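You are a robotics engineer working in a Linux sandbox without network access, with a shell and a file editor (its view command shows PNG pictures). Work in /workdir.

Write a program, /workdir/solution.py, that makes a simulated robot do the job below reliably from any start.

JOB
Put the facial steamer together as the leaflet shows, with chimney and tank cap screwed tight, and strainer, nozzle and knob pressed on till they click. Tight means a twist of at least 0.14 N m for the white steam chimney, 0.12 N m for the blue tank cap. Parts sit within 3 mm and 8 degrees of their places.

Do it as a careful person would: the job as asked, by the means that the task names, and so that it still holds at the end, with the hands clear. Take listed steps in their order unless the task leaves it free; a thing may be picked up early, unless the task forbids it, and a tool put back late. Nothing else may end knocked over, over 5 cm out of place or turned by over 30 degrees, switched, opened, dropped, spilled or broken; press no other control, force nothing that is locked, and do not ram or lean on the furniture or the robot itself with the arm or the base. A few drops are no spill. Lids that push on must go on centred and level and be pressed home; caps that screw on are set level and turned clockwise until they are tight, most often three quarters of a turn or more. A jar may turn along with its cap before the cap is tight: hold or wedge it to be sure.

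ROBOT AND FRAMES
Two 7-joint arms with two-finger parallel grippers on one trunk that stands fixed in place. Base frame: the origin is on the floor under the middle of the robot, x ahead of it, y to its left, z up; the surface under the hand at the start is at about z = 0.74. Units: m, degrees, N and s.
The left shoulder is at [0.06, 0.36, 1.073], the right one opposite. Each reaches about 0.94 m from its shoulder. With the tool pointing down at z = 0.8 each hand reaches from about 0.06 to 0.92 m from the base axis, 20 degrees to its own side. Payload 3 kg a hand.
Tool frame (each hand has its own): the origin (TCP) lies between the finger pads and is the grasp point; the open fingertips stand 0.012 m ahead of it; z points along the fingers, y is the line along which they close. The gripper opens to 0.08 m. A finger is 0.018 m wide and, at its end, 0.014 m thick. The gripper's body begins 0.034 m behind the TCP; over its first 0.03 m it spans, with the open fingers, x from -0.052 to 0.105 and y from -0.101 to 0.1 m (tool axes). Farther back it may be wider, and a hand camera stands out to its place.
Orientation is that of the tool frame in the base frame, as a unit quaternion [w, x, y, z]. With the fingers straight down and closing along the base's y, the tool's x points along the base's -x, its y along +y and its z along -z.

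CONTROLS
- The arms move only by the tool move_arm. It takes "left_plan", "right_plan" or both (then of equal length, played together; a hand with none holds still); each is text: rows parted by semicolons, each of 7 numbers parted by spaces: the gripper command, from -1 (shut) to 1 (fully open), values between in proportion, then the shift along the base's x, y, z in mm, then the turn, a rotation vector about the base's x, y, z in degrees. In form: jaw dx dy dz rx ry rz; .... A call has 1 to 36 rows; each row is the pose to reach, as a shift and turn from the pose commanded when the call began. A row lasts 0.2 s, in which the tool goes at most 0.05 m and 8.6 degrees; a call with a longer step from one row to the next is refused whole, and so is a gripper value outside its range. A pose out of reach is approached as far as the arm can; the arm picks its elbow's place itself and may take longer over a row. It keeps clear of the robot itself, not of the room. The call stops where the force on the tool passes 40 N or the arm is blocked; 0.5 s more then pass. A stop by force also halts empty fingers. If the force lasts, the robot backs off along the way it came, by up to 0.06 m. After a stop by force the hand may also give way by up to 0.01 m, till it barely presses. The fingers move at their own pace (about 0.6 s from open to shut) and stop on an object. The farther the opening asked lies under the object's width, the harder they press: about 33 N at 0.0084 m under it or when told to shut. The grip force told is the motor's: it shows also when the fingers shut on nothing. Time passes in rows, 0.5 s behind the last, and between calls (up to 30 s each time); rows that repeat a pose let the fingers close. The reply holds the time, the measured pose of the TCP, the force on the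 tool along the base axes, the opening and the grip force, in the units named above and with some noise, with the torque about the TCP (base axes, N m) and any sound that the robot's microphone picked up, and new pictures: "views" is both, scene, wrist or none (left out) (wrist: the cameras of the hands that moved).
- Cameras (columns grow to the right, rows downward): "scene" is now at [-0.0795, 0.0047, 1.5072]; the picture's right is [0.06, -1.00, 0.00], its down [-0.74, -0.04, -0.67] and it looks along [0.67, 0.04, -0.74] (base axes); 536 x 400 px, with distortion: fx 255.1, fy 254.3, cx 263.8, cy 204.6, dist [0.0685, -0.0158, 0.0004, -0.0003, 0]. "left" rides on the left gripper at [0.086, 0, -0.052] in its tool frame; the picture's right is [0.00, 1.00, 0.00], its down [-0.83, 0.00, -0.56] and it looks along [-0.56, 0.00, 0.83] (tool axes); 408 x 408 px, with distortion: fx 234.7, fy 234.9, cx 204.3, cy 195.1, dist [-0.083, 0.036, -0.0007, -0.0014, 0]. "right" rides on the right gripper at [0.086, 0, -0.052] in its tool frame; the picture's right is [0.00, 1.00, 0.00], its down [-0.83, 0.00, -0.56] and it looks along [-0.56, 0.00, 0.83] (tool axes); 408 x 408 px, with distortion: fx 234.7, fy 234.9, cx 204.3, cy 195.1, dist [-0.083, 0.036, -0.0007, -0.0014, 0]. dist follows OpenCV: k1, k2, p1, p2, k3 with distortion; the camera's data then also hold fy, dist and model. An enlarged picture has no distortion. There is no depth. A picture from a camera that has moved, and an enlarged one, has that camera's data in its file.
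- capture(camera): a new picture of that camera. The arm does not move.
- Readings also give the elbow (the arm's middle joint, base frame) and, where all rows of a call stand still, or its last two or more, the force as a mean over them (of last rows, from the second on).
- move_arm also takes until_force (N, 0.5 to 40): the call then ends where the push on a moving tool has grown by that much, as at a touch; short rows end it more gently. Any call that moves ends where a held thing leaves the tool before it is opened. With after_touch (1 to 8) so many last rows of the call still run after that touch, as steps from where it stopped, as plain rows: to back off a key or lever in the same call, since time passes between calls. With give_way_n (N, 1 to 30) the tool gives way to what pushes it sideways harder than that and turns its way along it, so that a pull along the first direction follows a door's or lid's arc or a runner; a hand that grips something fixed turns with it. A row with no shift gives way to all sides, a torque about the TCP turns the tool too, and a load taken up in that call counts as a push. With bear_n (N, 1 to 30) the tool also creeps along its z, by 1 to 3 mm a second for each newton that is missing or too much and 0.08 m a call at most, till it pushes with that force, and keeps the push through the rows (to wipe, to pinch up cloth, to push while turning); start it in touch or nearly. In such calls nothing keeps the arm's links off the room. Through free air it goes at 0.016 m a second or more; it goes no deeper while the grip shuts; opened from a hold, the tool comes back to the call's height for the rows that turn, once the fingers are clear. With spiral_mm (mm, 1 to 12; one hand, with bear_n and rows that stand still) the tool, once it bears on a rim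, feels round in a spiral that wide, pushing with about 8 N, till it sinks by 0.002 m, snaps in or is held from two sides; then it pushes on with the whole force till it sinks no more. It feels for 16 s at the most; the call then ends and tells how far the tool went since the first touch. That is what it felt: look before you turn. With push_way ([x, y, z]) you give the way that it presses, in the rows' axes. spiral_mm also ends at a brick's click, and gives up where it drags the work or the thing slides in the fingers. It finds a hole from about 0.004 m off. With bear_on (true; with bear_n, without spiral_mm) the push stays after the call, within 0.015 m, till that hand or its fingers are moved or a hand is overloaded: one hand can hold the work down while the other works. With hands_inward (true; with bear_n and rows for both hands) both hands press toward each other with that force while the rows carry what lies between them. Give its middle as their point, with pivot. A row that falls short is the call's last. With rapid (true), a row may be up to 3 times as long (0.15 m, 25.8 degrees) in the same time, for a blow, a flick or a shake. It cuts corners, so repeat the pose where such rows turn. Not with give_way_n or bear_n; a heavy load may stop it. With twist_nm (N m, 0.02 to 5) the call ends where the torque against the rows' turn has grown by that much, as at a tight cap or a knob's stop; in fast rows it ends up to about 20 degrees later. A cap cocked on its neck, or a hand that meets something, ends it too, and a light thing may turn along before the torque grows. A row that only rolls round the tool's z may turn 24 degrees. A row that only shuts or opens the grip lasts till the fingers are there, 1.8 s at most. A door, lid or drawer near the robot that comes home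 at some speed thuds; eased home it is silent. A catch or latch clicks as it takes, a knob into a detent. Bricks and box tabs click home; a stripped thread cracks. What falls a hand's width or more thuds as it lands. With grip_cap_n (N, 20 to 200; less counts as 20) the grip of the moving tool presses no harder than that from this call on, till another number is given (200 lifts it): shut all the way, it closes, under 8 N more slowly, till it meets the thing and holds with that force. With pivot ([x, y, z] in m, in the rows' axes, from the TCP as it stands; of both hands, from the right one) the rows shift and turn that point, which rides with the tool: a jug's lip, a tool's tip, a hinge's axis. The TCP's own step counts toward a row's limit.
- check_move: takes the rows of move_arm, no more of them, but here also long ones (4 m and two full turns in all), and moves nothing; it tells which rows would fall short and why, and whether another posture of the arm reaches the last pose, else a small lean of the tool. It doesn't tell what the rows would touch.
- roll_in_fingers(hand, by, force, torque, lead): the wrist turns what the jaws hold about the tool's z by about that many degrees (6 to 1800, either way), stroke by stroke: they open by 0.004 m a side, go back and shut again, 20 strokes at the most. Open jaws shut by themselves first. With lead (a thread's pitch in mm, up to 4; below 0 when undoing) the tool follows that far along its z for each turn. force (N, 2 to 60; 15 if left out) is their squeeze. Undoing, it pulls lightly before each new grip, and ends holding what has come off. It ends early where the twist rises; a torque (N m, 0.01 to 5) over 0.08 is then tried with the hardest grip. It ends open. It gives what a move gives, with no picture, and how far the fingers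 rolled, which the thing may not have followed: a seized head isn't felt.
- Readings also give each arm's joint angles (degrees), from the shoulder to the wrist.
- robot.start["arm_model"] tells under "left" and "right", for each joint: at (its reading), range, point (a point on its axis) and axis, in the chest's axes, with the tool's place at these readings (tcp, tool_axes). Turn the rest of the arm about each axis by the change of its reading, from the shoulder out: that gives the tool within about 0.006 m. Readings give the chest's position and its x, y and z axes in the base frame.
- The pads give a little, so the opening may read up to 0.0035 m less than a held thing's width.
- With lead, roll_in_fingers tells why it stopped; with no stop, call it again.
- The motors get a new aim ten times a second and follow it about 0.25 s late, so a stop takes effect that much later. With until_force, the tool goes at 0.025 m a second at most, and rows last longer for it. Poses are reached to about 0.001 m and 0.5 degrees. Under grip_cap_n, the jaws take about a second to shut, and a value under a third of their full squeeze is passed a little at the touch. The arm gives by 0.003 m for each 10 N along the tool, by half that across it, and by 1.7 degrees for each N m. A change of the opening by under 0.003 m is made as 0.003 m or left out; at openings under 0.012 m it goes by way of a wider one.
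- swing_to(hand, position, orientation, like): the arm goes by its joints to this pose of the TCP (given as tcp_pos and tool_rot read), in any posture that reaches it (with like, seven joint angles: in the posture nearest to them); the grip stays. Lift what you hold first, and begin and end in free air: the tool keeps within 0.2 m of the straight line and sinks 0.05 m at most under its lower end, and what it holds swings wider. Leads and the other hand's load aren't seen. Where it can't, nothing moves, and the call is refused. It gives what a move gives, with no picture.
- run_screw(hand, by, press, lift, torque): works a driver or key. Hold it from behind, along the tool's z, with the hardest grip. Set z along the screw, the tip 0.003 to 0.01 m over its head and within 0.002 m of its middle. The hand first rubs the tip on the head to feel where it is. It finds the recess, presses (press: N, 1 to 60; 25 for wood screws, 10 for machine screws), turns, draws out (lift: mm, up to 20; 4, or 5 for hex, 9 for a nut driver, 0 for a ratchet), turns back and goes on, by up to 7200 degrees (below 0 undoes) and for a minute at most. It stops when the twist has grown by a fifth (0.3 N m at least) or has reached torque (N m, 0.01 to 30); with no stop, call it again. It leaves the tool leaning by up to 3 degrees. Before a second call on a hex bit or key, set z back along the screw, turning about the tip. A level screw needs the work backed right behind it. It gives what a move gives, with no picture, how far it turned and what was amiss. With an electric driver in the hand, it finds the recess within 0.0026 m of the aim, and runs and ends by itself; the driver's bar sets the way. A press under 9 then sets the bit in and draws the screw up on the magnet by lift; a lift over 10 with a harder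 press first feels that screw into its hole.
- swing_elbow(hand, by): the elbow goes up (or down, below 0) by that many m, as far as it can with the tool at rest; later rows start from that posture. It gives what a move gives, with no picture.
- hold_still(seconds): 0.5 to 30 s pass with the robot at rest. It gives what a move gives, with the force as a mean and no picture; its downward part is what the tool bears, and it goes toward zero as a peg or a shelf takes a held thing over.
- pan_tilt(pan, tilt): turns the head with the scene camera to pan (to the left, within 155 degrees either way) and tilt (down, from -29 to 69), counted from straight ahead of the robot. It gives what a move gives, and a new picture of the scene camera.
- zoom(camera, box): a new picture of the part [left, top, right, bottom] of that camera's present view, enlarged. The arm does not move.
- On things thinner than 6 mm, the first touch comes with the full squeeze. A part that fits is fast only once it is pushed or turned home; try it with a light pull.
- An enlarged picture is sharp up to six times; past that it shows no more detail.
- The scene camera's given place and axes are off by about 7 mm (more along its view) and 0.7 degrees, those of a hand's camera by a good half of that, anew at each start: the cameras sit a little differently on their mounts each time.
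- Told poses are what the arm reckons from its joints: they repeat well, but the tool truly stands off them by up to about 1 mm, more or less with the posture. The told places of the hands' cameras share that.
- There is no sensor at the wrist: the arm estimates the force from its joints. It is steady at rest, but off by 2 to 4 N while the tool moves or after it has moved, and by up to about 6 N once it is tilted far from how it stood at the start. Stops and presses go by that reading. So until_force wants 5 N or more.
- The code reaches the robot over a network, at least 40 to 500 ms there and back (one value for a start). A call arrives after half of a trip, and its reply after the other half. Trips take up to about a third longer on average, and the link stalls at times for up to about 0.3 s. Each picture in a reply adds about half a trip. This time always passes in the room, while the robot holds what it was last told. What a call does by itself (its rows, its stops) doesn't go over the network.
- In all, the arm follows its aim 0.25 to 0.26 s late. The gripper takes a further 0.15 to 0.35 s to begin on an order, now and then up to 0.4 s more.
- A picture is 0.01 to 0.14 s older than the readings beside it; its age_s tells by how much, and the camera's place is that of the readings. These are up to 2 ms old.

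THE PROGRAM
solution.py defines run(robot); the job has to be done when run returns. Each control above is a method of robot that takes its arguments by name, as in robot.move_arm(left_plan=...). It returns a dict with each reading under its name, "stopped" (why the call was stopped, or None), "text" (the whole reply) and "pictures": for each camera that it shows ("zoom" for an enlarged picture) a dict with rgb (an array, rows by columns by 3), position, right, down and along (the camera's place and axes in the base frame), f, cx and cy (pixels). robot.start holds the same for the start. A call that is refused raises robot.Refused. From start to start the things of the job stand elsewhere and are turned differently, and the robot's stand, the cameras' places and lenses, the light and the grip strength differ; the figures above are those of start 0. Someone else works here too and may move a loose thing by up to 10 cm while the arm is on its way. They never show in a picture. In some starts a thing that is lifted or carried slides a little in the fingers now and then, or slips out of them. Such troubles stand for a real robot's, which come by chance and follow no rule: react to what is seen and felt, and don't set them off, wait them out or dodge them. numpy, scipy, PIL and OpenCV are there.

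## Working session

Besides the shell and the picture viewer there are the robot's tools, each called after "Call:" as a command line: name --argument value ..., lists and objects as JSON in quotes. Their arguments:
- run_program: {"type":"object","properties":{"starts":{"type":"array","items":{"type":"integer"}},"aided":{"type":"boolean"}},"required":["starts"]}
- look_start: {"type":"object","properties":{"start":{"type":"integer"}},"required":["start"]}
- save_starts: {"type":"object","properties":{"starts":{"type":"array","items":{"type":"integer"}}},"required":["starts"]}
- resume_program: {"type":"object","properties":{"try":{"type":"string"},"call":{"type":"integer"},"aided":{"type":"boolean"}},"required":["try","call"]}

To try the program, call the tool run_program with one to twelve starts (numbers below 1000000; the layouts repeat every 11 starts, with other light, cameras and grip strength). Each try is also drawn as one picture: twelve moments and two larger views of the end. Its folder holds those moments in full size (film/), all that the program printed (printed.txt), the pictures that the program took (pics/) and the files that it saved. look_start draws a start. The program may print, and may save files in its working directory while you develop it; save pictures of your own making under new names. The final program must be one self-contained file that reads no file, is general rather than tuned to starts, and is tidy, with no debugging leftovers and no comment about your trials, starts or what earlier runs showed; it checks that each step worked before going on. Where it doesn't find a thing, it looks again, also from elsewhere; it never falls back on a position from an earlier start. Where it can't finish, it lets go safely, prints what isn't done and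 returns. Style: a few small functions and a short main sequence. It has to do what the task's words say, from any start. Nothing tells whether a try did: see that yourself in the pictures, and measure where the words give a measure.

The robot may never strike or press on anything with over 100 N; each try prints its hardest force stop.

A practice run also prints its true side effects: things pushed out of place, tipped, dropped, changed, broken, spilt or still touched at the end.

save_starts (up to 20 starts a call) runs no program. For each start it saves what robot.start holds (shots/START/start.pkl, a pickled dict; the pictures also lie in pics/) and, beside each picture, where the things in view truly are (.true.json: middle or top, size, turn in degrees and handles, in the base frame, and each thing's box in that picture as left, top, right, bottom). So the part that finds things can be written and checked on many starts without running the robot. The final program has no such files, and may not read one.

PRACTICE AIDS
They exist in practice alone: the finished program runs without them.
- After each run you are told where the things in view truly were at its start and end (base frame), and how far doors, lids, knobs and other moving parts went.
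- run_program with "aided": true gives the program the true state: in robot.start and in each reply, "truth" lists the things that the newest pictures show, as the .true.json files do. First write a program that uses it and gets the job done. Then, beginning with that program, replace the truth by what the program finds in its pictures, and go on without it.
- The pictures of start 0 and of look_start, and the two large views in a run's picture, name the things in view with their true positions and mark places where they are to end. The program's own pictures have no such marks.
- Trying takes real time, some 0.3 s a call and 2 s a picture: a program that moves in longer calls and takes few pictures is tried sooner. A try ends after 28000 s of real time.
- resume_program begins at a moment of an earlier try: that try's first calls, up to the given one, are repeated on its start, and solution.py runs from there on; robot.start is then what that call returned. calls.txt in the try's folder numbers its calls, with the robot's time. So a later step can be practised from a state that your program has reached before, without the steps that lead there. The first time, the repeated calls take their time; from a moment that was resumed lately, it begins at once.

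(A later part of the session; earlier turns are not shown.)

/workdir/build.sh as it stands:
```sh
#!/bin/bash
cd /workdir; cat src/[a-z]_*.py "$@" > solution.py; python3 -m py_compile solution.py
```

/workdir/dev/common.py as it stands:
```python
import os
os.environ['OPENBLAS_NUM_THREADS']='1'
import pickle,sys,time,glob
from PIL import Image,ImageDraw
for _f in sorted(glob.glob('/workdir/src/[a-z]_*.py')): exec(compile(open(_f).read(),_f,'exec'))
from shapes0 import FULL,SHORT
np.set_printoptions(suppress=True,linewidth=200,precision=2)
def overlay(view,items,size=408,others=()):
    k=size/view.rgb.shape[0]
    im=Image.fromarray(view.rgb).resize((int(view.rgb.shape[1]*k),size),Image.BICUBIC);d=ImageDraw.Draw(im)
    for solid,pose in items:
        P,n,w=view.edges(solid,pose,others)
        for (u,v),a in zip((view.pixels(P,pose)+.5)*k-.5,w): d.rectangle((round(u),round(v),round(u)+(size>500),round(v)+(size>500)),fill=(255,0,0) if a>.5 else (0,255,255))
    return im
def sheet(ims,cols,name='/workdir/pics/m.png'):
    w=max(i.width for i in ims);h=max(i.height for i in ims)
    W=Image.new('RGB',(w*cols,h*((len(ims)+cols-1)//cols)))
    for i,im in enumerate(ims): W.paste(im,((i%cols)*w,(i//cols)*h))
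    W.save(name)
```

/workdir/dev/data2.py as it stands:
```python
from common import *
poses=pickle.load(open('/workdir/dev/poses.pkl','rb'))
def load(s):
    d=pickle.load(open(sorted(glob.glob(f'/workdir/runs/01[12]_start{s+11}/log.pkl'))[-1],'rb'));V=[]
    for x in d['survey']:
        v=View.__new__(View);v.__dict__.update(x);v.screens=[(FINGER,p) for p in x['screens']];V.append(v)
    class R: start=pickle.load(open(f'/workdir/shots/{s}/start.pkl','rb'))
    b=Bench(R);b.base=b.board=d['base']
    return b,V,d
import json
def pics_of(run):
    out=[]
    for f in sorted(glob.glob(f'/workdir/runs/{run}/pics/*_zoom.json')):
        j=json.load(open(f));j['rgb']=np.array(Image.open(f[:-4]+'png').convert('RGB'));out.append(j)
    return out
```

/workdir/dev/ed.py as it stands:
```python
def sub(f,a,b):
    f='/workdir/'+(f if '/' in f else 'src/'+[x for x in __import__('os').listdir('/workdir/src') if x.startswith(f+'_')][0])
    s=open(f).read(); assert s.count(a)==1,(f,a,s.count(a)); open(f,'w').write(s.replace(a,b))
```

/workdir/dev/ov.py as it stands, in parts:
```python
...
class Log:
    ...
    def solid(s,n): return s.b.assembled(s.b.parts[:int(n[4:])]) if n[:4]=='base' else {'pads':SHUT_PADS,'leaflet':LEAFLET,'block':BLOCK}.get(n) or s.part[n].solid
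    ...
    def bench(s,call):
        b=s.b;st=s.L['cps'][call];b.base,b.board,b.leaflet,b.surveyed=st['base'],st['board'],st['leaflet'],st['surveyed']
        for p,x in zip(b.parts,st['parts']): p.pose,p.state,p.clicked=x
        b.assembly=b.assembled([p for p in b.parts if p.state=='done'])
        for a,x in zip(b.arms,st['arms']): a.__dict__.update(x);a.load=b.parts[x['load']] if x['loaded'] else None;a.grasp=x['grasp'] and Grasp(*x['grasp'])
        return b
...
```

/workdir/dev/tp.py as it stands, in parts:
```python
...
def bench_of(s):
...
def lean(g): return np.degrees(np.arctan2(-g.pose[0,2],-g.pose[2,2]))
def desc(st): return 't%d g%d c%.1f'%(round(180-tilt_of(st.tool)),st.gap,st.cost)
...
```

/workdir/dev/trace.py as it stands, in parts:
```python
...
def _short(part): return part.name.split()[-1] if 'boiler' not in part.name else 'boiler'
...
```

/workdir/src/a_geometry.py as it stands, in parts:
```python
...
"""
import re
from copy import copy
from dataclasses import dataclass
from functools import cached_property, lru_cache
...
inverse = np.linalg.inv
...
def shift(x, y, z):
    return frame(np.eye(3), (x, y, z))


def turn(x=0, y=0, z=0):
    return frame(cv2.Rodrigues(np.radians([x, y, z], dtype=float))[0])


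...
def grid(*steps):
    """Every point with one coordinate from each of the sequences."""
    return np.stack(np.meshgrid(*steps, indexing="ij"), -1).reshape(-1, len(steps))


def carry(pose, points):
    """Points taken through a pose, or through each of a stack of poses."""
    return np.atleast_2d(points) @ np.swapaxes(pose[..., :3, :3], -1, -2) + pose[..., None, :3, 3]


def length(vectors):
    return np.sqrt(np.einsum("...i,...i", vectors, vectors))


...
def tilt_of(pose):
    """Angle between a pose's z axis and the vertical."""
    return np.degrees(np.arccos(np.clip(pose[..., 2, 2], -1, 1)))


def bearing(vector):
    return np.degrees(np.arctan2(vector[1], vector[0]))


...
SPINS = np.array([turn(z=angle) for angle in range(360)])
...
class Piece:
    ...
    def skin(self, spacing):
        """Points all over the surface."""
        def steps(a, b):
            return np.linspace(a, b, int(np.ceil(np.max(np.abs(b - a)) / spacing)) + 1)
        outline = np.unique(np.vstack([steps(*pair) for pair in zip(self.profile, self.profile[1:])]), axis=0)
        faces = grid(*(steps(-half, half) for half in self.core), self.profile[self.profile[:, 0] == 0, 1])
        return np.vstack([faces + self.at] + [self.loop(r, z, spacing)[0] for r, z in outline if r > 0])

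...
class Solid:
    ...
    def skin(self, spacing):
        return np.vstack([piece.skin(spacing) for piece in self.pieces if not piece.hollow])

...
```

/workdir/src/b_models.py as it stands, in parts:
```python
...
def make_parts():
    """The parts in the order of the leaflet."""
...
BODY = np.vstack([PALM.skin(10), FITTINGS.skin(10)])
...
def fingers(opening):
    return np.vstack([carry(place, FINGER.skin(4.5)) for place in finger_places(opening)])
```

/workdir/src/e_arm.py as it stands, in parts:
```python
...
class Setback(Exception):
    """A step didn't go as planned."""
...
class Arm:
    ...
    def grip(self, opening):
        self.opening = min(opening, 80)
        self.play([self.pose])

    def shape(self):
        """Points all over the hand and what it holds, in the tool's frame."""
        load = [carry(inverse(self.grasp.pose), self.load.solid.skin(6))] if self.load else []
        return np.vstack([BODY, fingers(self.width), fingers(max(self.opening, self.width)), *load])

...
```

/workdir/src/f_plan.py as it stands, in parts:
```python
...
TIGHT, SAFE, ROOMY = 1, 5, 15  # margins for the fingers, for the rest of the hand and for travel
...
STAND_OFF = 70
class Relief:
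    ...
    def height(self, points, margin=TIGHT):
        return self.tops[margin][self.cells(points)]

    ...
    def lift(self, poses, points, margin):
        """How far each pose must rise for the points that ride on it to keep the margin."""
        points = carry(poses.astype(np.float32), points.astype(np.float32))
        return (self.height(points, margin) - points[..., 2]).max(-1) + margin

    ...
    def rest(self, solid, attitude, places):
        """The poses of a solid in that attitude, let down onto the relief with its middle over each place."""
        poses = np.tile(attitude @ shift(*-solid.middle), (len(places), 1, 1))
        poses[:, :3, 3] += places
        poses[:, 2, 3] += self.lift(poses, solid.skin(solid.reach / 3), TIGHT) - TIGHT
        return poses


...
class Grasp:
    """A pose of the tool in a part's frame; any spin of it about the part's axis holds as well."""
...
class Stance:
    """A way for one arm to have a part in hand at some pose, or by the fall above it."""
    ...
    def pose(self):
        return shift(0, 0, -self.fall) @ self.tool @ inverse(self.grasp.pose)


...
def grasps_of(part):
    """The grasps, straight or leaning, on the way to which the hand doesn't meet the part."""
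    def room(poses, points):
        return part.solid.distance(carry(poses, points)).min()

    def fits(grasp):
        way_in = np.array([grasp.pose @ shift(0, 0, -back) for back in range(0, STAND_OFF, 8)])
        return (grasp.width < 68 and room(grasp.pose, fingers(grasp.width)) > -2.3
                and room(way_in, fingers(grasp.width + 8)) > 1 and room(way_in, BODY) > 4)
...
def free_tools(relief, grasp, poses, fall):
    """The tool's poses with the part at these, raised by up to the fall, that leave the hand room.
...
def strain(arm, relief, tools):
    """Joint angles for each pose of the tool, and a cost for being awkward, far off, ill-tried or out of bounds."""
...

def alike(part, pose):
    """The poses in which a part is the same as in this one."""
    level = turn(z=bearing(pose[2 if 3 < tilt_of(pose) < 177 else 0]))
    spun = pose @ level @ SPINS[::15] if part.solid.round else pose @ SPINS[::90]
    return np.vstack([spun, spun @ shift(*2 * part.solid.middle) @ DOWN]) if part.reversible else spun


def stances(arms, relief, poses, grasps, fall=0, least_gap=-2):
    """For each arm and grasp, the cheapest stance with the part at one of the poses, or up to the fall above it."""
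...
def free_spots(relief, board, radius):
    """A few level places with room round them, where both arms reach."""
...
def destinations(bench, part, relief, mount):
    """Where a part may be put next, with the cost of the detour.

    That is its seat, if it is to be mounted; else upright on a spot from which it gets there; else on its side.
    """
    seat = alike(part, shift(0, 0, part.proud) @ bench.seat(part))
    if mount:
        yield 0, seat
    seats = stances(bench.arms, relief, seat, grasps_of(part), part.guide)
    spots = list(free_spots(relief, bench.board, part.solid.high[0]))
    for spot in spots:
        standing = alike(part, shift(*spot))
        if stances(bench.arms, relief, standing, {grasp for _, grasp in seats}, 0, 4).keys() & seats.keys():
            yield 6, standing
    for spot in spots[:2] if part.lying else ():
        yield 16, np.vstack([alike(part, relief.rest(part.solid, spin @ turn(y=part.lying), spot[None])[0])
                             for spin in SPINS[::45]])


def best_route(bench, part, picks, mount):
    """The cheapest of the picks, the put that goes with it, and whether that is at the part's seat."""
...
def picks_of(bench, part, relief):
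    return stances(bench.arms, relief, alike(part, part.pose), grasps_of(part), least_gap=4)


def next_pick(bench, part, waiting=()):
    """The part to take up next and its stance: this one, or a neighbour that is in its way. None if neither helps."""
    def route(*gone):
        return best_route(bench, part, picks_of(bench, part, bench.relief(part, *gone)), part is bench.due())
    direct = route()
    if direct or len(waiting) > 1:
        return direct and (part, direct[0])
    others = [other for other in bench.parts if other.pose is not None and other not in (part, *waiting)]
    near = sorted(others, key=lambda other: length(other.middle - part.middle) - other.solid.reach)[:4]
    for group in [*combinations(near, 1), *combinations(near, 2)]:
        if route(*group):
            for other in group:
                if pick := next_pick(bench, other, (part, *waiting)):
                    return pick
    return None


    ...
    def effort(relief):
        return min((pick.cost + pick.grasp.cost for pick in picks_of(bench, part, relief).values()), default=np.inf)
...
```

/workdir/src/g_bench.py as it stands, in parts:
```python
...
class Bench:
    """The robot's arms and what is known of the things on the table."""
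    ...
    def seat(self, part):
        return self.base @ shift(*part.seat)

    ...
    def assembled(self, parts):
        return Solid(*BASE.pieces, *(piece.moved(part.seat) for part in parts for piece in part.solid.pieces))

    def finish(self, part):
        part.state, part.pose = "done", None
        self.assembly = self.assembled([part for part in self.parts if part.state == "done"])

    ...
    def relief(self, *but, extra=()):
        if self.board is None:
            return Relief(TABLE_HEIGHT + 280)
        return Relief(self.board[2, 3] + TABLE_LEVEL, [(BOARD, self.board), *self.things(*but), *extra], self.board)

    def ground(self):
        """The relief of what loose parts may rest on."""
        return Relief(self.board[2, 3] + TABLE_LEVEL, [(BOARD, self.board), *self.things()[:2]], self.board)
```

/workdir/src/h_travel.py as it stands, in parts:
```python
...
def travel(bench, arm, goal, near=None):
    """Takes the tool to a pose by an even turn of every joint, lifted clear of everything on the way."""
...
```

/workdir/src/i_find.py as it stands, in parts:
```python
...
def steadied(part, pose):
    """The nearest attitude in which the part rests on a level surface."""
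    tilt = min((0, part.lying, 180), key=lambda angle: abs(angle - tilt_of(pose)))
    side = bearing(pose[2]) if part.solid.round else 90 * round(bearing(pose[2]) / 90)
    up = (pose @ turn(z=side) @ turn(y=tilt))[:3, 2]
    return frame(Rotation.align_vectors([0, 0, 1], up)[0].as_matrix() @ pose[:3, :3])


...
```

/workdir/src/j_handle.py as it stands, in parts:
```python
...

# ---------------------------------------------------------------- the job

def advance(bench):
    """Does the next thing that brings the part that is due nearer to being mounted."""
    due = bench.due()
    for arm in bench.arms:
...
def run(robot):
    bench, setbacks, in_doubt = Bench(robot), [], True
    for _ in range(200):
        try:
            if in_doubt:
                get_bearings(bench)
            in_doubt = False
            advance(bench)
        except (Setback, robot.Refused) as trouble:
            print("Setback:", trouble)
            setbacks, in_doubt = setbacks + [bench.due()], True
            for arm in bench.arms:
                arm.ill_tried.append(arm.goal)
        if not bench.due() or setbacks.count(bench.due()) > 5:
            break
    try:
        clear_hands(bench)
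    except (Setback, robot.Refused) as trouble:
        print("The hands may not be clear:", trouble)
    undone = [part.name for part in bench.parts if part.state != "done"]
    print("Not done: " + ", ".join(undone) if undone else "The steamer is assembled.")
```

```bash
cd /workdir/dev && python3 - <<'EOF'
from ed import sub
sub('b','''((24.5, 35.2, 0), (22, 35.2, 0)), guide=10''','''((24.5, 35.2, 0), (22, 35.2, 0), (7, 28.8, 0)), guide=10''')
sub('b','''((25, 43.6, 0),), lying=99''','''((25, 43.6, 0), (5, 52, 0)), lying=99''')
sub('b','''((32.5, 27, 0), (29.5, 27, 0)), guide=12''','''((32.5, 27, 0), (29.5, 27, 0), (9, 21.6, 0)), guide=12''')
sub('b','''((18, 36, 0),), fastening="screw"''','''((18, 36, 0), (8, 36, 0)), fastening="screw"''')
sub('b','''((10, 28, 0), (13, 28, 0)), fastening''','''((10, 28, 0), (13, 28, 0), (4.5, 28, 0)), fastening''')
sub('b','''((50, 16.8, 0),), guide=5''','''((50, 16.8, 0), (30, 24, 0), (9, 24, 0)), guide=5''')
sub('b','''((63, 50, 0),)),''','''((63, 50, 0), (12, 50, 0))),''')
sub('f','''    def fits(grasp):
        way_in = np.array([grasp.pose @ shift(0, 0, -back) for back in range(0, STAND_OFF, 8)])
        return (grasp.width < 68 and room(grasp.pose, fingers(grasp.width)) > -2.3
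                and room(way_in, fingers(grasp.width + 8)) > 1 and room(way_in, BODY) > 4)
''','''    def fits(grasp):
        way_in = np.array([grasp.pose @ shift(0, 0, -back) for back in range(0, STAND_OFF, 8)])
        pads = [grid((-5, 0, 5), [side * grasp.width / 2], range(-4, 8, 2)) for side in (-1, 1)]
        return (grasp.width < 68 and all(room(grasp.pose, pad) < .8 for pad in pads)
                and room(grasp.pose, fingers(grasp.width)) > -2.3
                and room(way_in, fingers(grasp.width + 8)) > 1 and room(way_in, BODY) > 4)
''')
sub('f','''range(-144, 145, 12))]''','''range(-168, 181, 12))]''')
sub('f','''    end_to_end = [Grasp(shift(*part.solid.middle) @ turn(x=side) @ shift(0, 0, -depth), part.solid.high[2], 3)
                  for side, depth in grid((-90, 90), (0, 6))]
''','''    end_to_end = [Grasp(shift(*part.solid.middle) @ turn(x=side) @ shift(0, 0, -depth), part.solid.high[2], 3)
                  for side, depth in grid((-90, 90), (.7 * part.solid.high[0], part.solid.high[0] - 3))]
''')
sub('f','''grasps_of(part), least_gap=4)''','''grasps_of(part), fall=2, least_gap=4)''')
sub('j','''free_tools(relief, grasp, pose[None], 1) if''','''free_tools(relief, grasp, pose[None], 2.5) if''')
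EOF
cat > t8.py <<'EOF'
from tp import *
import collections
for p in make_parts():
    d=collections.defaultdict(list)
    for g in grasps_of(p):
        if g.cost==3 and abs(g.pose[2,1])>.9: d['e2e'].append(round(length(g.pose[:2,3])))
        else: d[(round((g.pose@shift(0,0,0))[2,3]*0+g.width,1))].append(round(abs(lean(g))))
    print(SHORT[p.name],len(grasps_of(p)),{k:(sorted(set(v)) if k=='e2e' else '%d-%d n%d'%(min(v),max(v),len(set(v)))) for k,v in d.items()})
EOF
python3 t8.py; grep -h "PICK.*lean-\?180" ../runs/01[3456]*/out.txt | cut -c1-120
```

```text
boiler 121 {np.float64(44.0): '0-180 n16', 'e2e': [15, 19]}
filter 88 {np.float64(14.0): '0-120 n11', np.float64(35.6): '48-180 n12', 'e2e': [12]}
ring 24 {np.float64(5.0): '0-180 n6', 'e2e': [19, 24]}
chimney 64 {np.float64(42.0): '0-96 n9', np.float64(62.0): '72-180 n10'}
basket 160 {np.float64(35.2): '0-180 n16', np.float64(28.8): '72-180 n10', 'e2e': [12, 15]}
stone 184 {np.float64(20.4): '0-180 n16', 'e2e': [7]}
nozzle 96 {np.float64(43.6): '0-120 n11', np.float64(52.0): '0-180 n16', 'e2e': [18, 23]}
tank 72 {np.float64(50.0): '0-180 n16'}
strainer 182 {np.float64(27.0): '0-180 n16', np.float64(21.6): '0-180 n16', 'e2e': [9, 10]}
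cap 124 {np.float64(36.0): '0-180 n16', 'e2e': [13, 15]}
knob 184 {np.float64(28.0): '0-180 n16', 'e2e': [10, 11]}
cup 116 {np.float64(32.0): '0-180 n16', 'e2e': [11, 13]}
vial 150 {np.float64(16.8): '0-120 n11', np.float64(24.0): '0-180 n16', 'e2e': [8, 9]}
hood 42 {np.float64(3.1): '0-36 n4', np.float64(51.2): '96-180 n8'}
345  937s PICK knob [831.2 753.6 753.5] t90 l lean-180 z9 w17 tilt45 gap12 fall0 cost2.7 cpu 193
325  956s PICK strainer [ 742.9 -399.6  758.3] t84 r lean-180 z17 w34 tilt6 gap12 fall0 cost0.5 cpu 277
282  762s PICK nozzle [395.4 -96.  768.5] t99 r lean-180 z18 w36 tilt9 gap12 fall0 cost0.5 cpu 255
```

```bash
cd /workdir/dev && cat > mc.py <<'EOF'
# mc.py seed mode count : parts dropped at random
from tp import *
def place(b,p,rng,tilt,near):
    g=b.ground();r=b.relief(p)
    for _ in range(3000):
        xy=carry(b.base,rng.uniform((-170,-200,0),(150,200,0)) if near else rng.uniform((-380,-500,0),(150,500,0)))
        pose=g.rest(p.solid,turn(z=rng.uniform(0,360))@turn(y=tilt),xy)[0];P=carry(pose,p.solid.skin(3))
        h=r.height(P)
        if np.ptp(g.height(P))<1 and (h-g.height(P)).max()<1 and P[:,2].min()<800: return pose
def trial(L,k,tilt,seed,near):
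    rng=np.random.default_rng(seed);b=bench_of(L)
    for q in b.parts[:k]: b.finish(q)
    p=b.parts[k];p.pose=place(b,p,rng,tilt,near);at=carry(inverse(b.base),p.middle)[0].round();row=[];t0=time.time();ok=False
    for n in range(6):
        choice=next_pick(b,p)
        if not choice: row.append('NONE');break
        q,a=choice;arm=a.arm
        _,c,ok=best_route(b,q,{(arm,a.grasp):Stance(arm,a.grasp,arm.pose,0,0,0,arm.joints)},q is p)
        row.append('%s%s l%d/%d/%d %s>%s/%d'%('' if q is p else SHORT[q.name]+' ',arm.side[0],round(lean(a.grasp)),a.grasp.pose[2,3],a.grasp.width,desc(a),desc(c),tilt_of(c.pose)));q.pose=c.pose
        if ok: break
    return ok,'%s %s %s %s %s %s %s %.0fs: %s'%('ok ' if ok else 'BAD',L,k,tilt,seed,SHORT[p.name],at,time.time()-t0,' | '.join(row))
if __name__=='__main__':
    s0,near=int(sys.argv[1]),int(sys.argv[2])
    for s in range(s0,s0+int(sys.argv[3])):
      for k in range(14):
        p=make_parts()[k]
        for tilt in sorted({0,180,p.lying}) if near else sorted({180,p.lying}):
            seed=s*1000+k*10+tilt%7
            print(trial(seed%11,k,tilt,seed,near)[1],flush=True)
EOF
(python3 mc.py 0 0 1 > a.txt 2>&1 & python3 mc.py 1 1 1 > b.txt 2>&1; wait); cut -c1-200 a.txt; grep -c ok b.txt; grep -v ^ok b.txt
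```

```text
Still running in the background as job /tmp/bash_jobs.1000/1d72aec31e2a (pid 5693).
```

```bash
cd /workdir/dev && cut -c1-200 a.txt; grep -c ok b.txt; grep -v ^ok b.txt
```

```text
ok  6 0 90 6 boiler [ -95. -157.  -24.] 2s: l l60/47/44 t33 g12 c2.1>t60 g12 c4.2/0
ok  5 0 180 5 boiler [-351. -117.  -29.] 24s: l l-108/9/44 t72 g12 c4.3>t18 g12 c0.7/90 | l l-36/49/44 t54 g12 c3.4>t36 g12 c1.7/0
ok  5 1 90 16 filter [ -51. -478.  -36.] 2s: r l-36/58/14 t54 g12 c3.1>t36 g12 c2.3/0
ok  4 1 180 15 filter [ -77. -354.  -14.] 15s: r l-108/11/35 t72 g12 c2.7>t18 g12 c0.8/90 | l l-48/57/14 t42 g12 c1.5>t48 g12 c1.8/0
ok  9 2 0 20 ring [-232.  -39.  -50.] 2s: l l0/14/5 t0 g12 c0.5>t0 g-2 c7.0/0
ok  3 2 180 25 ring [-295. -500.  -50.] 4s: r l0/14/5 t0 g12 c1.7>t0 g-2 c7.1/0
ok  10 3 100 32 chimney [-295.   72.  -27.] 2s: r l-48/75/42 t52 g12 c2.8>t48 g12 c1.5/0
ok  2 3 180 35 chimney [-201.  -42.   -5.] 19s: r l144/11/62 t36 g12 c1.3>t44 g12 c1.3/100 | r l-48/75/42 t52 g12 c2.3>t48 g12 c1.5/0
ok  9 4 79 42 basket [ 30. -61.  15.] 4s: l l-48/29/35 t31 g12 c1.1>t48 g12 c2.4/0
BAD 1 4 180 45 basket [ 50. 365. -32.] 118s: NONE
ok  1 5 90 56 stone [   5. -483.  -43.] 4s: r l-48/34/20 t42 g12 c1.5>t48 g12 c2.4/0
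ok  0 5 180 55 stone [ 61. 371. -28.] 7s: l l-24/36/20 t24 g12 c0.8>t24 g12 c1.3/0
ok  6 6 99 61 nozzle [-182.  272.  -29.] 2s: l l-60/26/43 t39 g12 c1.1>t60 g12 c2.1/0
ok  10 6 180 65 nozzle [-355.   18.  -35.] 20s: l l-120/3/52 t60 g12 c2.6>t21 g12 c0.8/99 | l l-60/26/43 t39 g12 c1.2>t60 g12 c2.2/0
ok  10 7 90 76 tank [ 47. 486. -28.] 5s: l l-48/65/50 t42 g12 c1.3>t48 g12 c2.9/0 | r l0/66/50 t0 g12 c0.5>t0 g12 c0.6/0
ok  9 7 180 75 tank [-267. -347.   -8.] 4s: r l-108/11/50 t72 g12 c2.7>t18 g12 c0.7/90 | r l-60/64/50 t30 g12 c1.0>t60 g12 c2.2/0
ok  3 8 84 80 strainer [  10. -482.  -41.] 1s: r l-48/37/27 t36 g12 c1.1>t48 g12 c1.8/0
BAD 8 8 180 85 strainer [-357.  -28.  -36.] 119s: NONE
ok  8 9 90 96 cap [  6. 234. -28.] 2s: l l72/18/36 t18 g12 c0.7>t72 g12 c2.7/0
BAD 7 9 180 95 cap [-93. 413. -39.] 72s: NONE
ok  7 10 90 106 knob [ 141. -460.  -39.] 2s: r l72/13/28 t18 g12 c0.8>t72 g12 c3.9/0
BAD 6 10 180 105 knob [-42. 491. -44.] 45s: NONE
ok  6 11 90 116 cup [-289.  377.  -38.] 14s: l l-84/31/32 t6 g12 c1.5>t6 g12 c0.6/90 | r l72/31/32 t18 g12 c0.8>t72 g8 c3.6/0
BAD 5 11 180 115 cup [-380. -382.  -33.] 33s: NONE
ok  5 12 90 126 vial [-377.  442.  -42.] 2s: l l-48/52/16 t42 g12 c1.7>t48 g12 c1.7/0
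ok  4 12 180 125 vial [-327.  280.  -25.] 23s: l l-108/8/24 t72 g12 c2.9>t18 g12 c0.8/90 | l l-48/52/16 t42 g12 c1.8>t48 g12 c1.7/0
ok  3 13 68 135 hood [ -89. -219.   -8.] 2s: r l-36/77/3 t34 g12 c1.1>t36 g12 c1.0/0
ok  3 13 180 135 hood [ -89. -219.   -4.] 13s: r l120/8/51 t60 g12 c5.4>t52 g12 c1.8/68 | r l0/78/3 t68 g12 c2.4>t0 g12 c0.5/0
34
BAD 0 4 180 1045 basket [102. -79. -32.] 40s: NONE
BAD 7 8 180 1085 strainer [103. -17. -28.] 108s: NONE
BAD 5 10 180 1105 knob [  -6. -157.  -36.] 32s: NONE
BAD 5 11 90 1116 cup [130.  36. -30.] 2s: NONE
BAD 3 12 180 1125 vial [ 142. -103.  -17.] 10s: NONE
BAD 2 13 68 1135 hood [  64. -166.   -8.] 0s: NONE
BAD 2 13 180 1135 hood [  64. -166.   -4.] 3s: NONE
```

```bash
cd /workdir/dev && python3 - <<'EOF'
from ed import sub
sub('f','''    That is its seat, if it is to be mounted; else upright on a spot from which it gets there; else on its side.
''','''    That is its seat, if it is to be mounted; else upright on a spot from which it gets there; else on its side,
    or so nearly that it settles there; else on its head.
''')
sub('f','''    for spot in spots[:2] if part.lying else ():
        yield 16, np.vstack([alike(part, relief.rest(part.solid, spin @ turn(y=part.lying), spot[None])[0])
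                             for spin in SPINS[::45]])
''','''    for detour, tilt, step in ((16, part.lying, 45), (24, 106, 45), (34, 180, 360)) if part.lying else ():
        for spot in spots[:2]:
            rests = [relief.rest(part.solid, spin @ turn(y=tilt), spot[None])[0] for spin in SPINS[::step]]
            yield detour, np.vstack([alike(part, pose) for pose in rests])
''')
sub('f','''    for group in [*combinations(near, 1), *combinations(near, 2)]:
''','''    for group in [*combinations(near, 1), *combinations(near, 2)] if route(*near) else ():
''')
sub('dev/mc.py','''q.pose=c.pose
''','''q.pose=c.pose if abs(tilt_of(c.pose)-106)>.5 else b.ground().rest(q.solid,steadied(q,c.pose),carry(c.pose,q.solid.middle))[0]
''')
EOF
cat > mc1.py <<'EOF'
from mc import *
for a in sys.argv[1:]:
    L,k,t,s=map(int,a.split(','));print(trial(L,k,t,s,s>=1000)[1],flush=True)
EOF
(timeout 560 python3 mc1.py 1,4,180,45 8,8,180,85 7,9,180,95 6,10,180,105 5,11,180,115 > a.txt 2>&1 & timeout 560 python3 mc1.py 0,4,180,1045 7,8,180,1085 5,10,180,1105 5,11,90,1116 3,12,180,1125 2,13,68,1135 2,13,180,1135 > b.txt 2>&1; wait); cat a.txt b.txt
```

```text
ok  1 4 180 45 basket [ 50. 365. -32.] 31s: l l-120/5/28 t60 g12 c3.1>t14 g12 c0.6/106 | l l-36/30/35 t43 g12 c1.4>t36 g12 c1.7/0
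ok  8 8 180 85 strainer [-357.  -28.  -36.] 25s: l l-132/6/21 t48 g12 c1.4>t26 g12 c2.0/106 | r l-48/37/27 t36 g12 c1.2>t48 g12 c1.8/0
ok  7 9 180 95 cap [-93. 413. -39.] 17s: l l-132/3/36 t48 g12 c1.5>t26 g12 c1.2/106 | r l-48/20/36 t42 g12 c1.4>t48 g12 c1.6/0
ok  6 10 180 105 knob [-42. 491. -44.] 12s: l l-132/0/28 t48 g12 c2.3>t26 g12 c1.8/106 | r l-48/15/28 t42 g12 c2.9>t48 g8 c3.5/0
ok  5 11 180 115 cup [-380. -382.  -33.] 13s: r l-132/6/32 t48 g12 c1.4>t26 g12 c1.4/106 | r l-36/36/32 t54 g12 c3.9>t36 g8 c1.5/0
ok  0 4 180 1045 basket [102. -79. -32.] 61s: tank r l0/66/50 t0 g12 c0.7>t0 g12 c0.5/0 | r l156/0/28 t24 g4 c3.5>t50 g12 c1.8/106 | l l-36/30/35 t43 g12 c1.6>t36 g12 c1.7/0
ok  7 8 180 1085 strainer [103. -17. -28.] 41s: r l180/6/21 t0 g12 c2.3>t0 g12 c0.6/180 | l l156/6/21 t24 g12 c0.9>t50 g12 c2.2/106 | l l72/33/27 t12 g8 c1.0>t72 g12 c3.8/0
ok  5 10 180 1105 knob [  -6. -157.  -36.] 10s: r l-132/0/28 t48 g12 c2.4>t26 g12 c1.8/106 | l l-48/15/28 t42 g12 c1.4>t48 g12 c3.2/0
BAD 5 11 90 1116 cup [130.  36. -30.] 1s: NONE
ok  3 12 180 1125 vial [ 142. -103.  -17.] 15s: r l156/2/24 t24 g12 c2.4>t50 g12 c1.7/106 | r l72/32/24 t18 g12 c1.4>t72 g12 c2.9/0
BAD 2 13 68 1135 hood [  64. -166.   -8.] 1s: NONE
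ok  2 13 180 1135 hood [  64. -166.   -4.] 19s: r l-132/7/51 t48 g12 c1.5>t29 g12 c0.9/106 | r l0/78/3 t68 g12 c2.8>t0 g12 c0.6/0
```

```bash
cd /workdir/dev && cat > t9.py <<'EOF'
from mc import *
for L,k,tilt,seed in ((2,13,68,1135),(5,11,90,1116)):
    rng=np.random.default_rng(seed);b=bench_of(L)
    for q in b.parts[:k]: b.finish(q)
    p=b.parts[k];p.pose=place(b,p,rng,tilt,1);print((inverse(b.base)@p.pose).round(2),b.base[:3,3])
    r=b.relief(p)
    for g in grasps_of(p):
        o=free_tools(r,g,alike(p,p.pose),2)
        if o: print(round(lean(g)),g.width,[(round(180-tilt_of(x[0])),int(x[2]),[strain(a,r,x[0][None])[1][0].round(1).item() for a in b.arms]) for x in o][:4])
EOF
python3 t9.py
```

```text
[[  -0.08   -0.98   -0.19   72.3 ]
 [   0.37   -0.21    0.91 -203.04]
 [  -0.93    0.      0.37  -23.07]
 [   0.      0.      0.      1.  ]] [637.24  60.28 793.22]
[[  0.     0.38   0.92 110.82]
 [ -0.     0.92  -0.38  44.02]
 [ -1.     0.     0.   -29.55]
 [  0.     0.     0.     1.  ]] [686.64 159.59 793.08]
-72 32 [(18, 12, [inf, inf])]
-72 32 [(18, 12, [inf, inf])]
-60 32 [(33, 8, [inf, inf])]
108 32 [(23, 8, [inf, inf])]
-72 32 [(23, 8, [inf, inf])]
96 32 [(16, 8, [inf, inf])]
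```

```bash
cd /workdir/dev && python3 -c "
import pickle;s=pickle.load(open('/workdir/shots/0/start.pkl','rb'));print(s['arm_model']['left']['range'],s['arm_model']['right']['range'])"; (nohup python3 mc.py 2 1 3 > a.txt 2>&1 &) ; (nohup python3 mc.py 5 1 3 > b.txt 2>&1 &) ; sleep 570; cat a.txt b.txt | wc -l
```

```text
[[-164.0, 164.0], [-99.0, 99.0], [-164.0, 164.0], [6.0, 174.0], [-164.0, 164.0], [-33.0, 179.0], [-209.0, 119.0]] [[-164.0, 164.0], [-99.0, 99.0], [-164.0, 164.0], [6.0, 174.0], [-164.0, 164.0], [-33.0, 179.0], [-209.0, 119.0]]
86
```

```bash
cd /workdir/dev && cat > stress.py <<'EOF'

# stress test of the recovery: parts are let fall on the way, or laid on their heads
_rng = np.random.default_rng(int(_time.time()))
_todo = {}
_dest = destinations
def destinations(bench, part, relief, mount):
    if _todo.get(part) != 'flip' or not mount:
        yield from _dest(bench, part, relief, mount); return
    spots = list(free_spots(relief, bench.board, part.solid.high[0]))
    for detour, tilt, step in ((1, 180, 360), (5, 165, 45), (20, part.lying, 45), (28, 74, 45)):
        for spot in spots[:2]:
            yield detour, np.vstack([alike(part, relief.rest(part.solid, spin @ turn(y=tilt), spot[None])[0]) for spin in SPINS[::step]])
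_adv2 = advance
_cnt = {}
def advance(bench):
    due = bench.due()
    if due not in _todo:
        _todo[due] = 'flip' if _short(due) in FLIPS else 'drop' if _short(due) in DROPS else None
    _cnt[due] = _cnt.get(due, 0) + 1
    if _todo[due] == 'flip' and due.pose is not None and not any(a.load for a in bench.arms) and (tilt_of(due.pose) > 150 or _cnt[due] > 7):
        _todo[due], due.pose = None, None
        raise Setback('TEST flipped')
    for arm in bench.arms:
        if arm.load is due and _todo[due] == 'drop':
            _todo[due] = None
            t = _rng.uniform(.2, 1); goal = arm.pose.copy(); goal[:3, 3] += t * (bench.seat(due)[:3, 3] - goal[:3, 3]) * (1, 1, 0) + _rng.normal(size=3) * (15, 15, 0)
            goal[2, 3] += max(bench.relief(due).lift(goal[None], arm.shape(), ROOMY)[0], 0) + _rng.uniform(10, 50)
            travel(bench, arm, goal); arm.load = None; arm.grip(arm.width + 16); due.pose = None
            raise Setback('TEST dropped at %s' % goal[:3, 3])
    _adv2(bench)
EOF
sleep 540; cat a.txt b.txt | wc -l
```

```text
192
```

```bash
cd /workdir/dev && sleep 420; cat a.txt b.txt | wc -l; grep -h BAD a.txt b.txt | cut -c1-260
```

```text
246
BAD 5 10 90 2106 knob [-22. -60.  13.] 1s: NONE
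BAD 9 10 0 3100 knob [108. -58. -36.] 2s: NONE
BAD 0 12 90 5126 vial [115. -78. -34.] 2s: NONE
BAD 4 7 90 6076 tank [132. 126. -20.] 1s: NONE
BAD 5 11 0 6110 cup [ 90. -60. -25.] 2s: NONE
BAD 10 11 90 7116 cup [101.  42. -30.] 2s: NONE
```

```bash
cd /workdir/dev && cat > t10.py <<'EOF'
from tp import *
for s in map(int,sys.argv[1:]):
    b=bench_of(s);row=[]
    for p in b.parts[1:]:
        if length(p.middle-b.base[:3,3])>260: continue
        earlier=b.parts[:b.parts.index(p)];P=p.pose;out=[]
        for r in (b.relief(p,*earlier),b.relief(p,*earlier,extra=[(b.assembled(earlier),b.base)])):
            e=[]
            for d in ((0,0),(3,0),(-3,0),(0,3),(0,-3)):
                p.pose=shift(*d,0)@P;c=sorted(k.cost+k.grasp.cost for k in picks_of(b,p,r).values());e.append(c[0] if c else 99)
                if not e[1:]: n=len(c)
                if e[0]<2.5: break
            out.append((e[0],max(e),n))
        p.pose=P
        if out[1][1]>3.5: row.append('%s now %.1f/%.1f n%d later %.1f/%.1f n%d'%(SHORT[p.name],*out[0],*out[1]))
    print(s,' | '.join(row),flush=True)
EOF
(timeout 560 python3 t10.py 0 1 2 3 4 5 > a.txt 2>&1 & timeout 560 python3 t10.py 6 7 8 9 10 > b.txt 2>&1; wait); cat a.txt b.txt
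```

```text
0 
1 chimney now 4.2/4.2 n10 later 4.2/4.2 n10
2 chimney now 4.5/4.5 n18 later 4.5/4.5 n18 | knob now 2.3/2.3 n16 later 99.0/99.0 n0
3 
4 
5 chimney now 3.5/3.6 n25 later 3.5/3.6 n25
6 stone now 1.0/1.0 n15 later 2.8/4.1 n5 | cap now 3.0/3.3 n5 later 99.0/99.0 n0
7 basket now 3.6/4.3 n5 later 99.0/99.0 n0
8 strainer now 3.6/3.8 n22 later 3.6/3.8 n20
9 chimney now 3.7/3.8 n24 later 3.7/3.8 n22 | strainer now 6.9/8.1 n4 later 6.9/8.1 n4
10 
```

```bash
cd /workdir/dev && cat > t7.py <<'EOF'
from ov import *
from tp import desc,lean
G=Log('016_start31');print([c for c in G.L['cps'] if 180<c<235]);b=G.bench(191);p=G.part['strainer'];P=p.pose
print(b.due().name,(inverse(b.base)@P).round(2),(inverse(b.base)@b.leaflet)[:3,3])
r=b.relief(p)
for d in ((0,0,0),(2,0,0),(-2,0,0),(0,0,-1),(0,3,0)):
    p.pose=shift(*d)@P;print(d,[(k.arm.side[0],round(lean(k.grasp)),round(k.grasp.width),desc(k)) for k in picks_of(b,p,r).values()])
for g in grasps_of(p):
    o=free_tools(r,g,alike(p,P),2)
    if o: print(round(lean(g)),g.width,[(round(180-tilt_of(x[0])),int(x[2]),[strain(a,r,x[0][None])[1][0].round(1).item() for a in b.arms]) for x in o][:3])
EOF
python3 t7.py | cut -c1-250
```

```text
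[187, 191, 231]
grey tank strainer [[  0.04   0.92   0.39 108.32]
 [ -0.1    0.4   -0.91 -63.66]
 [ -0.99   0.     0.1  -33.78]
 [  0.     0.     0.     1.  ]] [190.57  25.89 -48.34]
(0, 0, 0) []
(2, 0, 0) []
(-2, 0, 0) [('l', -84, 27, 't0 g12 c6.7')]
(0, 0, -1) []
(0, 3, 0) [('l', -84, 27, 't0 g12 c7.2')]
-48 27 [(38, 4, [inf, inf])]
60 27 [(28, 8, [inf, inf])]
72 27 [(19, 8, [inf, inf])]
-84 27 [(0, 12, [inf, inf])]
-48 27 [(38, 4, [inf, inf])]
60 27 [(28, 4, [inf, inf])]
84 27 [(0, 12, [inf, inf])]
```

```bash
cd /workdir/dev && cat >> t7.py <<'EOF'
print('fine')
for step in (15,5):
  for d in ((0,0,0),(4,0,0),(-4,0,0),(8,0,0),(0,-5,0)):
    Q=shift(*d)@P;level=turn(z=bearing(Q[2]));t0=time.time()
    S=stances(b.arms,r,Q@level@SPINS[::step],grasps_of(p),2,4)
    print(step,d,'%.0fs'%(time.time()-t0),[(k.arm.side[0],round(lean(k.grasp)),round(k.grasp.width),desc(k)) for k in S.values()])
EOF
python3 t7.py | sed -n '/fine/,$p' | cut -c1-250
```

```text
fine
15 (0, 0, 0) 0s []
15 (4, 0, 0) 0s []
15 (-4, 0, 0) 0s [('l', -84, 27, 't0 g12 c6.9'), ('l', -84, 27, 't0 g12 c6.7'), ('l', -84, 27, 't0 g12 c6.4'), ('l', -84, 27, 't0 g12 c6.2')]
15 (8, 0, 0) 0s []
15 (0, -5, 0) 0s []
5 (0, 0, 0) 1s [('l', -84, 27, 't5 g12 c5.5'), ('l', -84, 27, 't5 g12 c5.7')]
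5 (4, 0, 0) 1s [('l', -84, 27, 't5 g12 c5.9'), ('l', -84, 27, 't5 g12 c6.0')]
5 (-4, 0, 0) 1s [('l', -84, 27, 't0 g12 c6.9'), ('l', -84, 27, 't5 g12 c5.2'), ('l', -84, 27, 't0 g12 c6.4'), ('l', -84, 27, 't5 g12 c5.4')]
5 (8, 0, 0) 0s [('l', -84, 27, 't5 g12 c6.8'), ('l', -84, 27, 't5 g12 c6.5')]
5 (0, -5, 0) 1s [('l', -84, 27, 't5 g12 c5.6'), ('l', -84, 27, 't5 g12 c5.6')]
```

```bash
cd /workdir/dev && python3 - <<'EOF'
from ed import sub
sub('f','''def alike(part, pose):''','''def alike(part, pose, step=15):''')
sub('f','''SPINS[::15] if part.solid.round else''','''SPINS[::step] if part.solid.round else''')
sub('f','''alike(part, part.pose), grasps_of''','''alike(part, part.pose, 5), grasps_of''')
sub('j','''    bench, setbacks, in_doubt = Bench(robot), [], True
    for _ in range(200):
        try:
''','''    bench, effort, in_doubt = Bench(robot), Counter(), True
    while (due := bench.due()) and effort[due] < PATIENCE:
        effort[due] += 1
        try:
''')
sub('j','''            setbacks, in_doubt = setbacks + [bench.due()], True
''','''            effort[due], in_doubt = effort[due] + PATIENCE // 10, True
''')
sub('j','''        if not bench.due() or setbacks.count(bench.due()) > 5:
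            break
''','')
sub('j','''# ---------------------------------------------------------------- the job
''','''# ---------------------------------------------------------------- the job

PATIENCE = 70  # moves spent on one part before giving up; a setback counts as several

''')
sub('a','''import re
''','''import re
from collections import Counter
''')
sub('dev/stress.py',''''flip' if _short(due) in FLIPS else 'drop' if _short(due) in DROPS else None''',
 '''('flip' if _short(due) in 'boiler chimney basket nozzle strainer cap knob cup hood' else None) if bench.board[1, 3] > -15 else 'drop\'''')
EOF
cd .. && ./build.sh dev/trace.py dev/stress.py
```

```text
(no output)
```

Call:
run_program --starts '[33,36]'

```text
start 33: the program ran to its end; ended at 3587 s after 1266 calls; force stops 0; side effects: none; picture: runs/017_start33/film.png
truly, at the start (base frame, m): steel boiler cup middle [0.403, 0.334, 0.764], turned 167.0 degrees; blue scale filter middle [0.52, 0.454, 0.771], turned -17.0 degrees; orange seal ring middle [0.519, 0.029, 0.752], turned -22.0 degrees; gold aroma basket middle [0.471, 0.16, 0.756], turned -103.0 degrees; red aroma stone middle [0.506, 0.262, 0.765], turned 18.0 degrees; flared face hood middle [0.784, 0.331, 0.789], turned -170.0 degrees; blue water tank middle [0.751, -0.131, 0.792], turned 0.0 degrees; yellow measuring cup middle [0.635, -0.396, 0.764], turned 11.0 degrees; rose oil vial middle [0.624, -0.135, 0.776], turned -61.0 degrees; white steam chimney middle [0.747, 0.2, 0.795], turned -90.0 degrees; pink steam nozzle middle [0.569, 0.272, 0.766], turned -157.0 degrees; grey tank strainer middle [0.512, -0.316, 0.761], turned 157.0 degrees; blue tank cap middle [0.595, -0.266, 0.761], turned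 -115.0 degrees; black steam knob middle [0.485, -0.133, 0.754], turned 170.0 degrees; steamer base middle [0.637, 0.01, 0.776], turned -90.0 degrees; steamer board middle [0.647, 0.01, 0.761], turned -90.0 degrees
truly, at the end (base frame, m): blue scale filter middle [0.653, 0.056, 0.803], turned -41.0 degrees; orange seal ring middle [0.653, 0.057, 0.809], turned -19.0 degrees; gold aroma basket middle [0.654, 0.058, 0.884], turned 39.0 degrees; red aroma stone middle [0.654, 0.058, 0.891], turned -32.0 degrees; flared face hood middle [0.654, 0.058, 0.93], turned -14.0 degrees; blue water tank middle [0.658, -0.047, 0.817], turned 87.0 degrees; yellow measuring cup middle [0.593, 0.001, 0.801], turned -33.0 degrees; rose oil vial middle [0.596, 0.087, 0.807], turned -100.0 degrees; white steam chimney middle [0.653, 0.058, 0.841], turned 131.0 degrees; pink steam nozzle middle [0.653, 0.058, 0.897], turned -54.0 degrees; blue tank cap middle [0.658, -0.047, 0.862], turned -101.0 degrees; black steam knob middle [0.588, -0.054, 0.802], turned -32.0 degrees
Setback: TEST flipped
Setback: TEST flipped
Setback: TEST flipped
Setback: the pink steam nozzle is not where it was
Setback: TEST flipped
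Setback: TEST flipped
Setback: TEST flipped
Setback: the blue tank cap is not where it was
Setback: TEST flipped
Setback: TEST flipped
Setback: TEST flipped
Setback: the flared face hood is not where it was
The steamer is assembled.
1266 3587s END cpu 2177 pics 428

start 36: the program ran to its end; ended at 4085 s after 1359 calls; force stops 0; side effects: none; picture: runs/017_start36/film.png
truly, at the start (base frame, m): steel boiler cup middle [0.749, 0.014, 0.772], turned -4.0 degrees; blue scale filter middle [0.499, 0.124, 0.779], turned 96.0 degrees; orange seal ring middle [0.515, 0.241, 0.752], turned -13.0 degrees; gold aroma basket middle [0.595, 0.274, 0.761], turned -113.0 degrees; red aroma stone middle [0.74, 0.175, 0.765], turned -159.0 degrees; flared face hood middle [0.707, 0.324, 0.789], turned -145.0 degrees; blue water tank middle [0.678, -0.463, 0.784], turned -162.0 degrees; yellow measuring cup middle [0.658, -0.357, 0.768], turned -139.0 degrees; rose oil vial middle [0.781, -0.105, 0.776], turned -100.0 degrees; white steam chimney middle [0.867, 0.249, 0.767], turned 33.0 degrees; pink steam nozzle middle [0.644, 0.14, 0.766], turned 139.0 degrees; grey tank strainer middle [0.777, -0.414, 0.761], turned 56.0 degrees; blue tank cap middle [0.482, -0.238, 0.759], turned -59.0 degrees; black steam knob middle [0.445, 0.011, 0.748], turned -59.0 degrees; steamer base middle [0.637, -0.04, 0.776], turned -90.0 degrees; steamer board middle [0.647, -0.04, 0.761], turned -90.0 degrees
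truly, at the end (base frame, m): steel boiler cup middle [0.653, 0.007, 0.792], turned -3.0 degrees; blue scale filter middle [0.604, 0.032, 0.824], turned 96.0 degrees; orange seal ring middle [0.515, 0.241, 0.752], turned -13.0 degrees; gold aroma basket middle [0.595, 0.274, 0.761], turned -113.0 degrees; red aroma stone middle [0.74, 0.175, 0.765], turned -159.0 degrees; flared face hood middle [0.707, 0.324, 0.789], turned -145.0 degrees; blue water tank middle [0.678, -0.463, 0.784], turned -162.0 degrees; yellow measuring cup middle [0.658, -0.357, 0.768], turned -139.0 degrees; rose oil vial middle [0.781, -0.105, 0.776], turned -100.0 degrees; white steam chimney middle [0.867, 0.249, 0.767], turned 33.0 degrees; pink steam nozzle middle [0.644, 0.14, 0.766], turned 139.0 degrees; grey tank strainer middle [0.777, -0.414, 0.761], turned 56.0 degrees; blue tank cap middle [0.482, -0.238, 0.759], turned -59.0 degrees; black steam knob middle [0.445, 0.011, 0.748], turned -59.0 degrees
Setback: TEST dropped at [698.5  38.5 890.5]
Setback: TEST dropped at [605.3  33.1 937.9]
Setback: the blue scale filter is not in sight
Setback: the blue scale filter is not in sight
Setback: the blue scale filter is not in sight
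Setback: the blue scale filter is not in sight
Setback: the blue scale filter is not in sight
Setback: the blue scale filter is not in sight
Setback: the blue scale filter is not in sight
Setback: the blue scale filter is not in sight
Not done: blue scale filter, orange seal ring, white steam chimney, gold aroma basket, red aroma stone, pink steam nozzle, blue water tank, grey tank strainer, blue tank cap, black steam knob, yellow measuring cup, rose oil vial, flared face hood
1359 4085s END cpu 1521 pics 579
```

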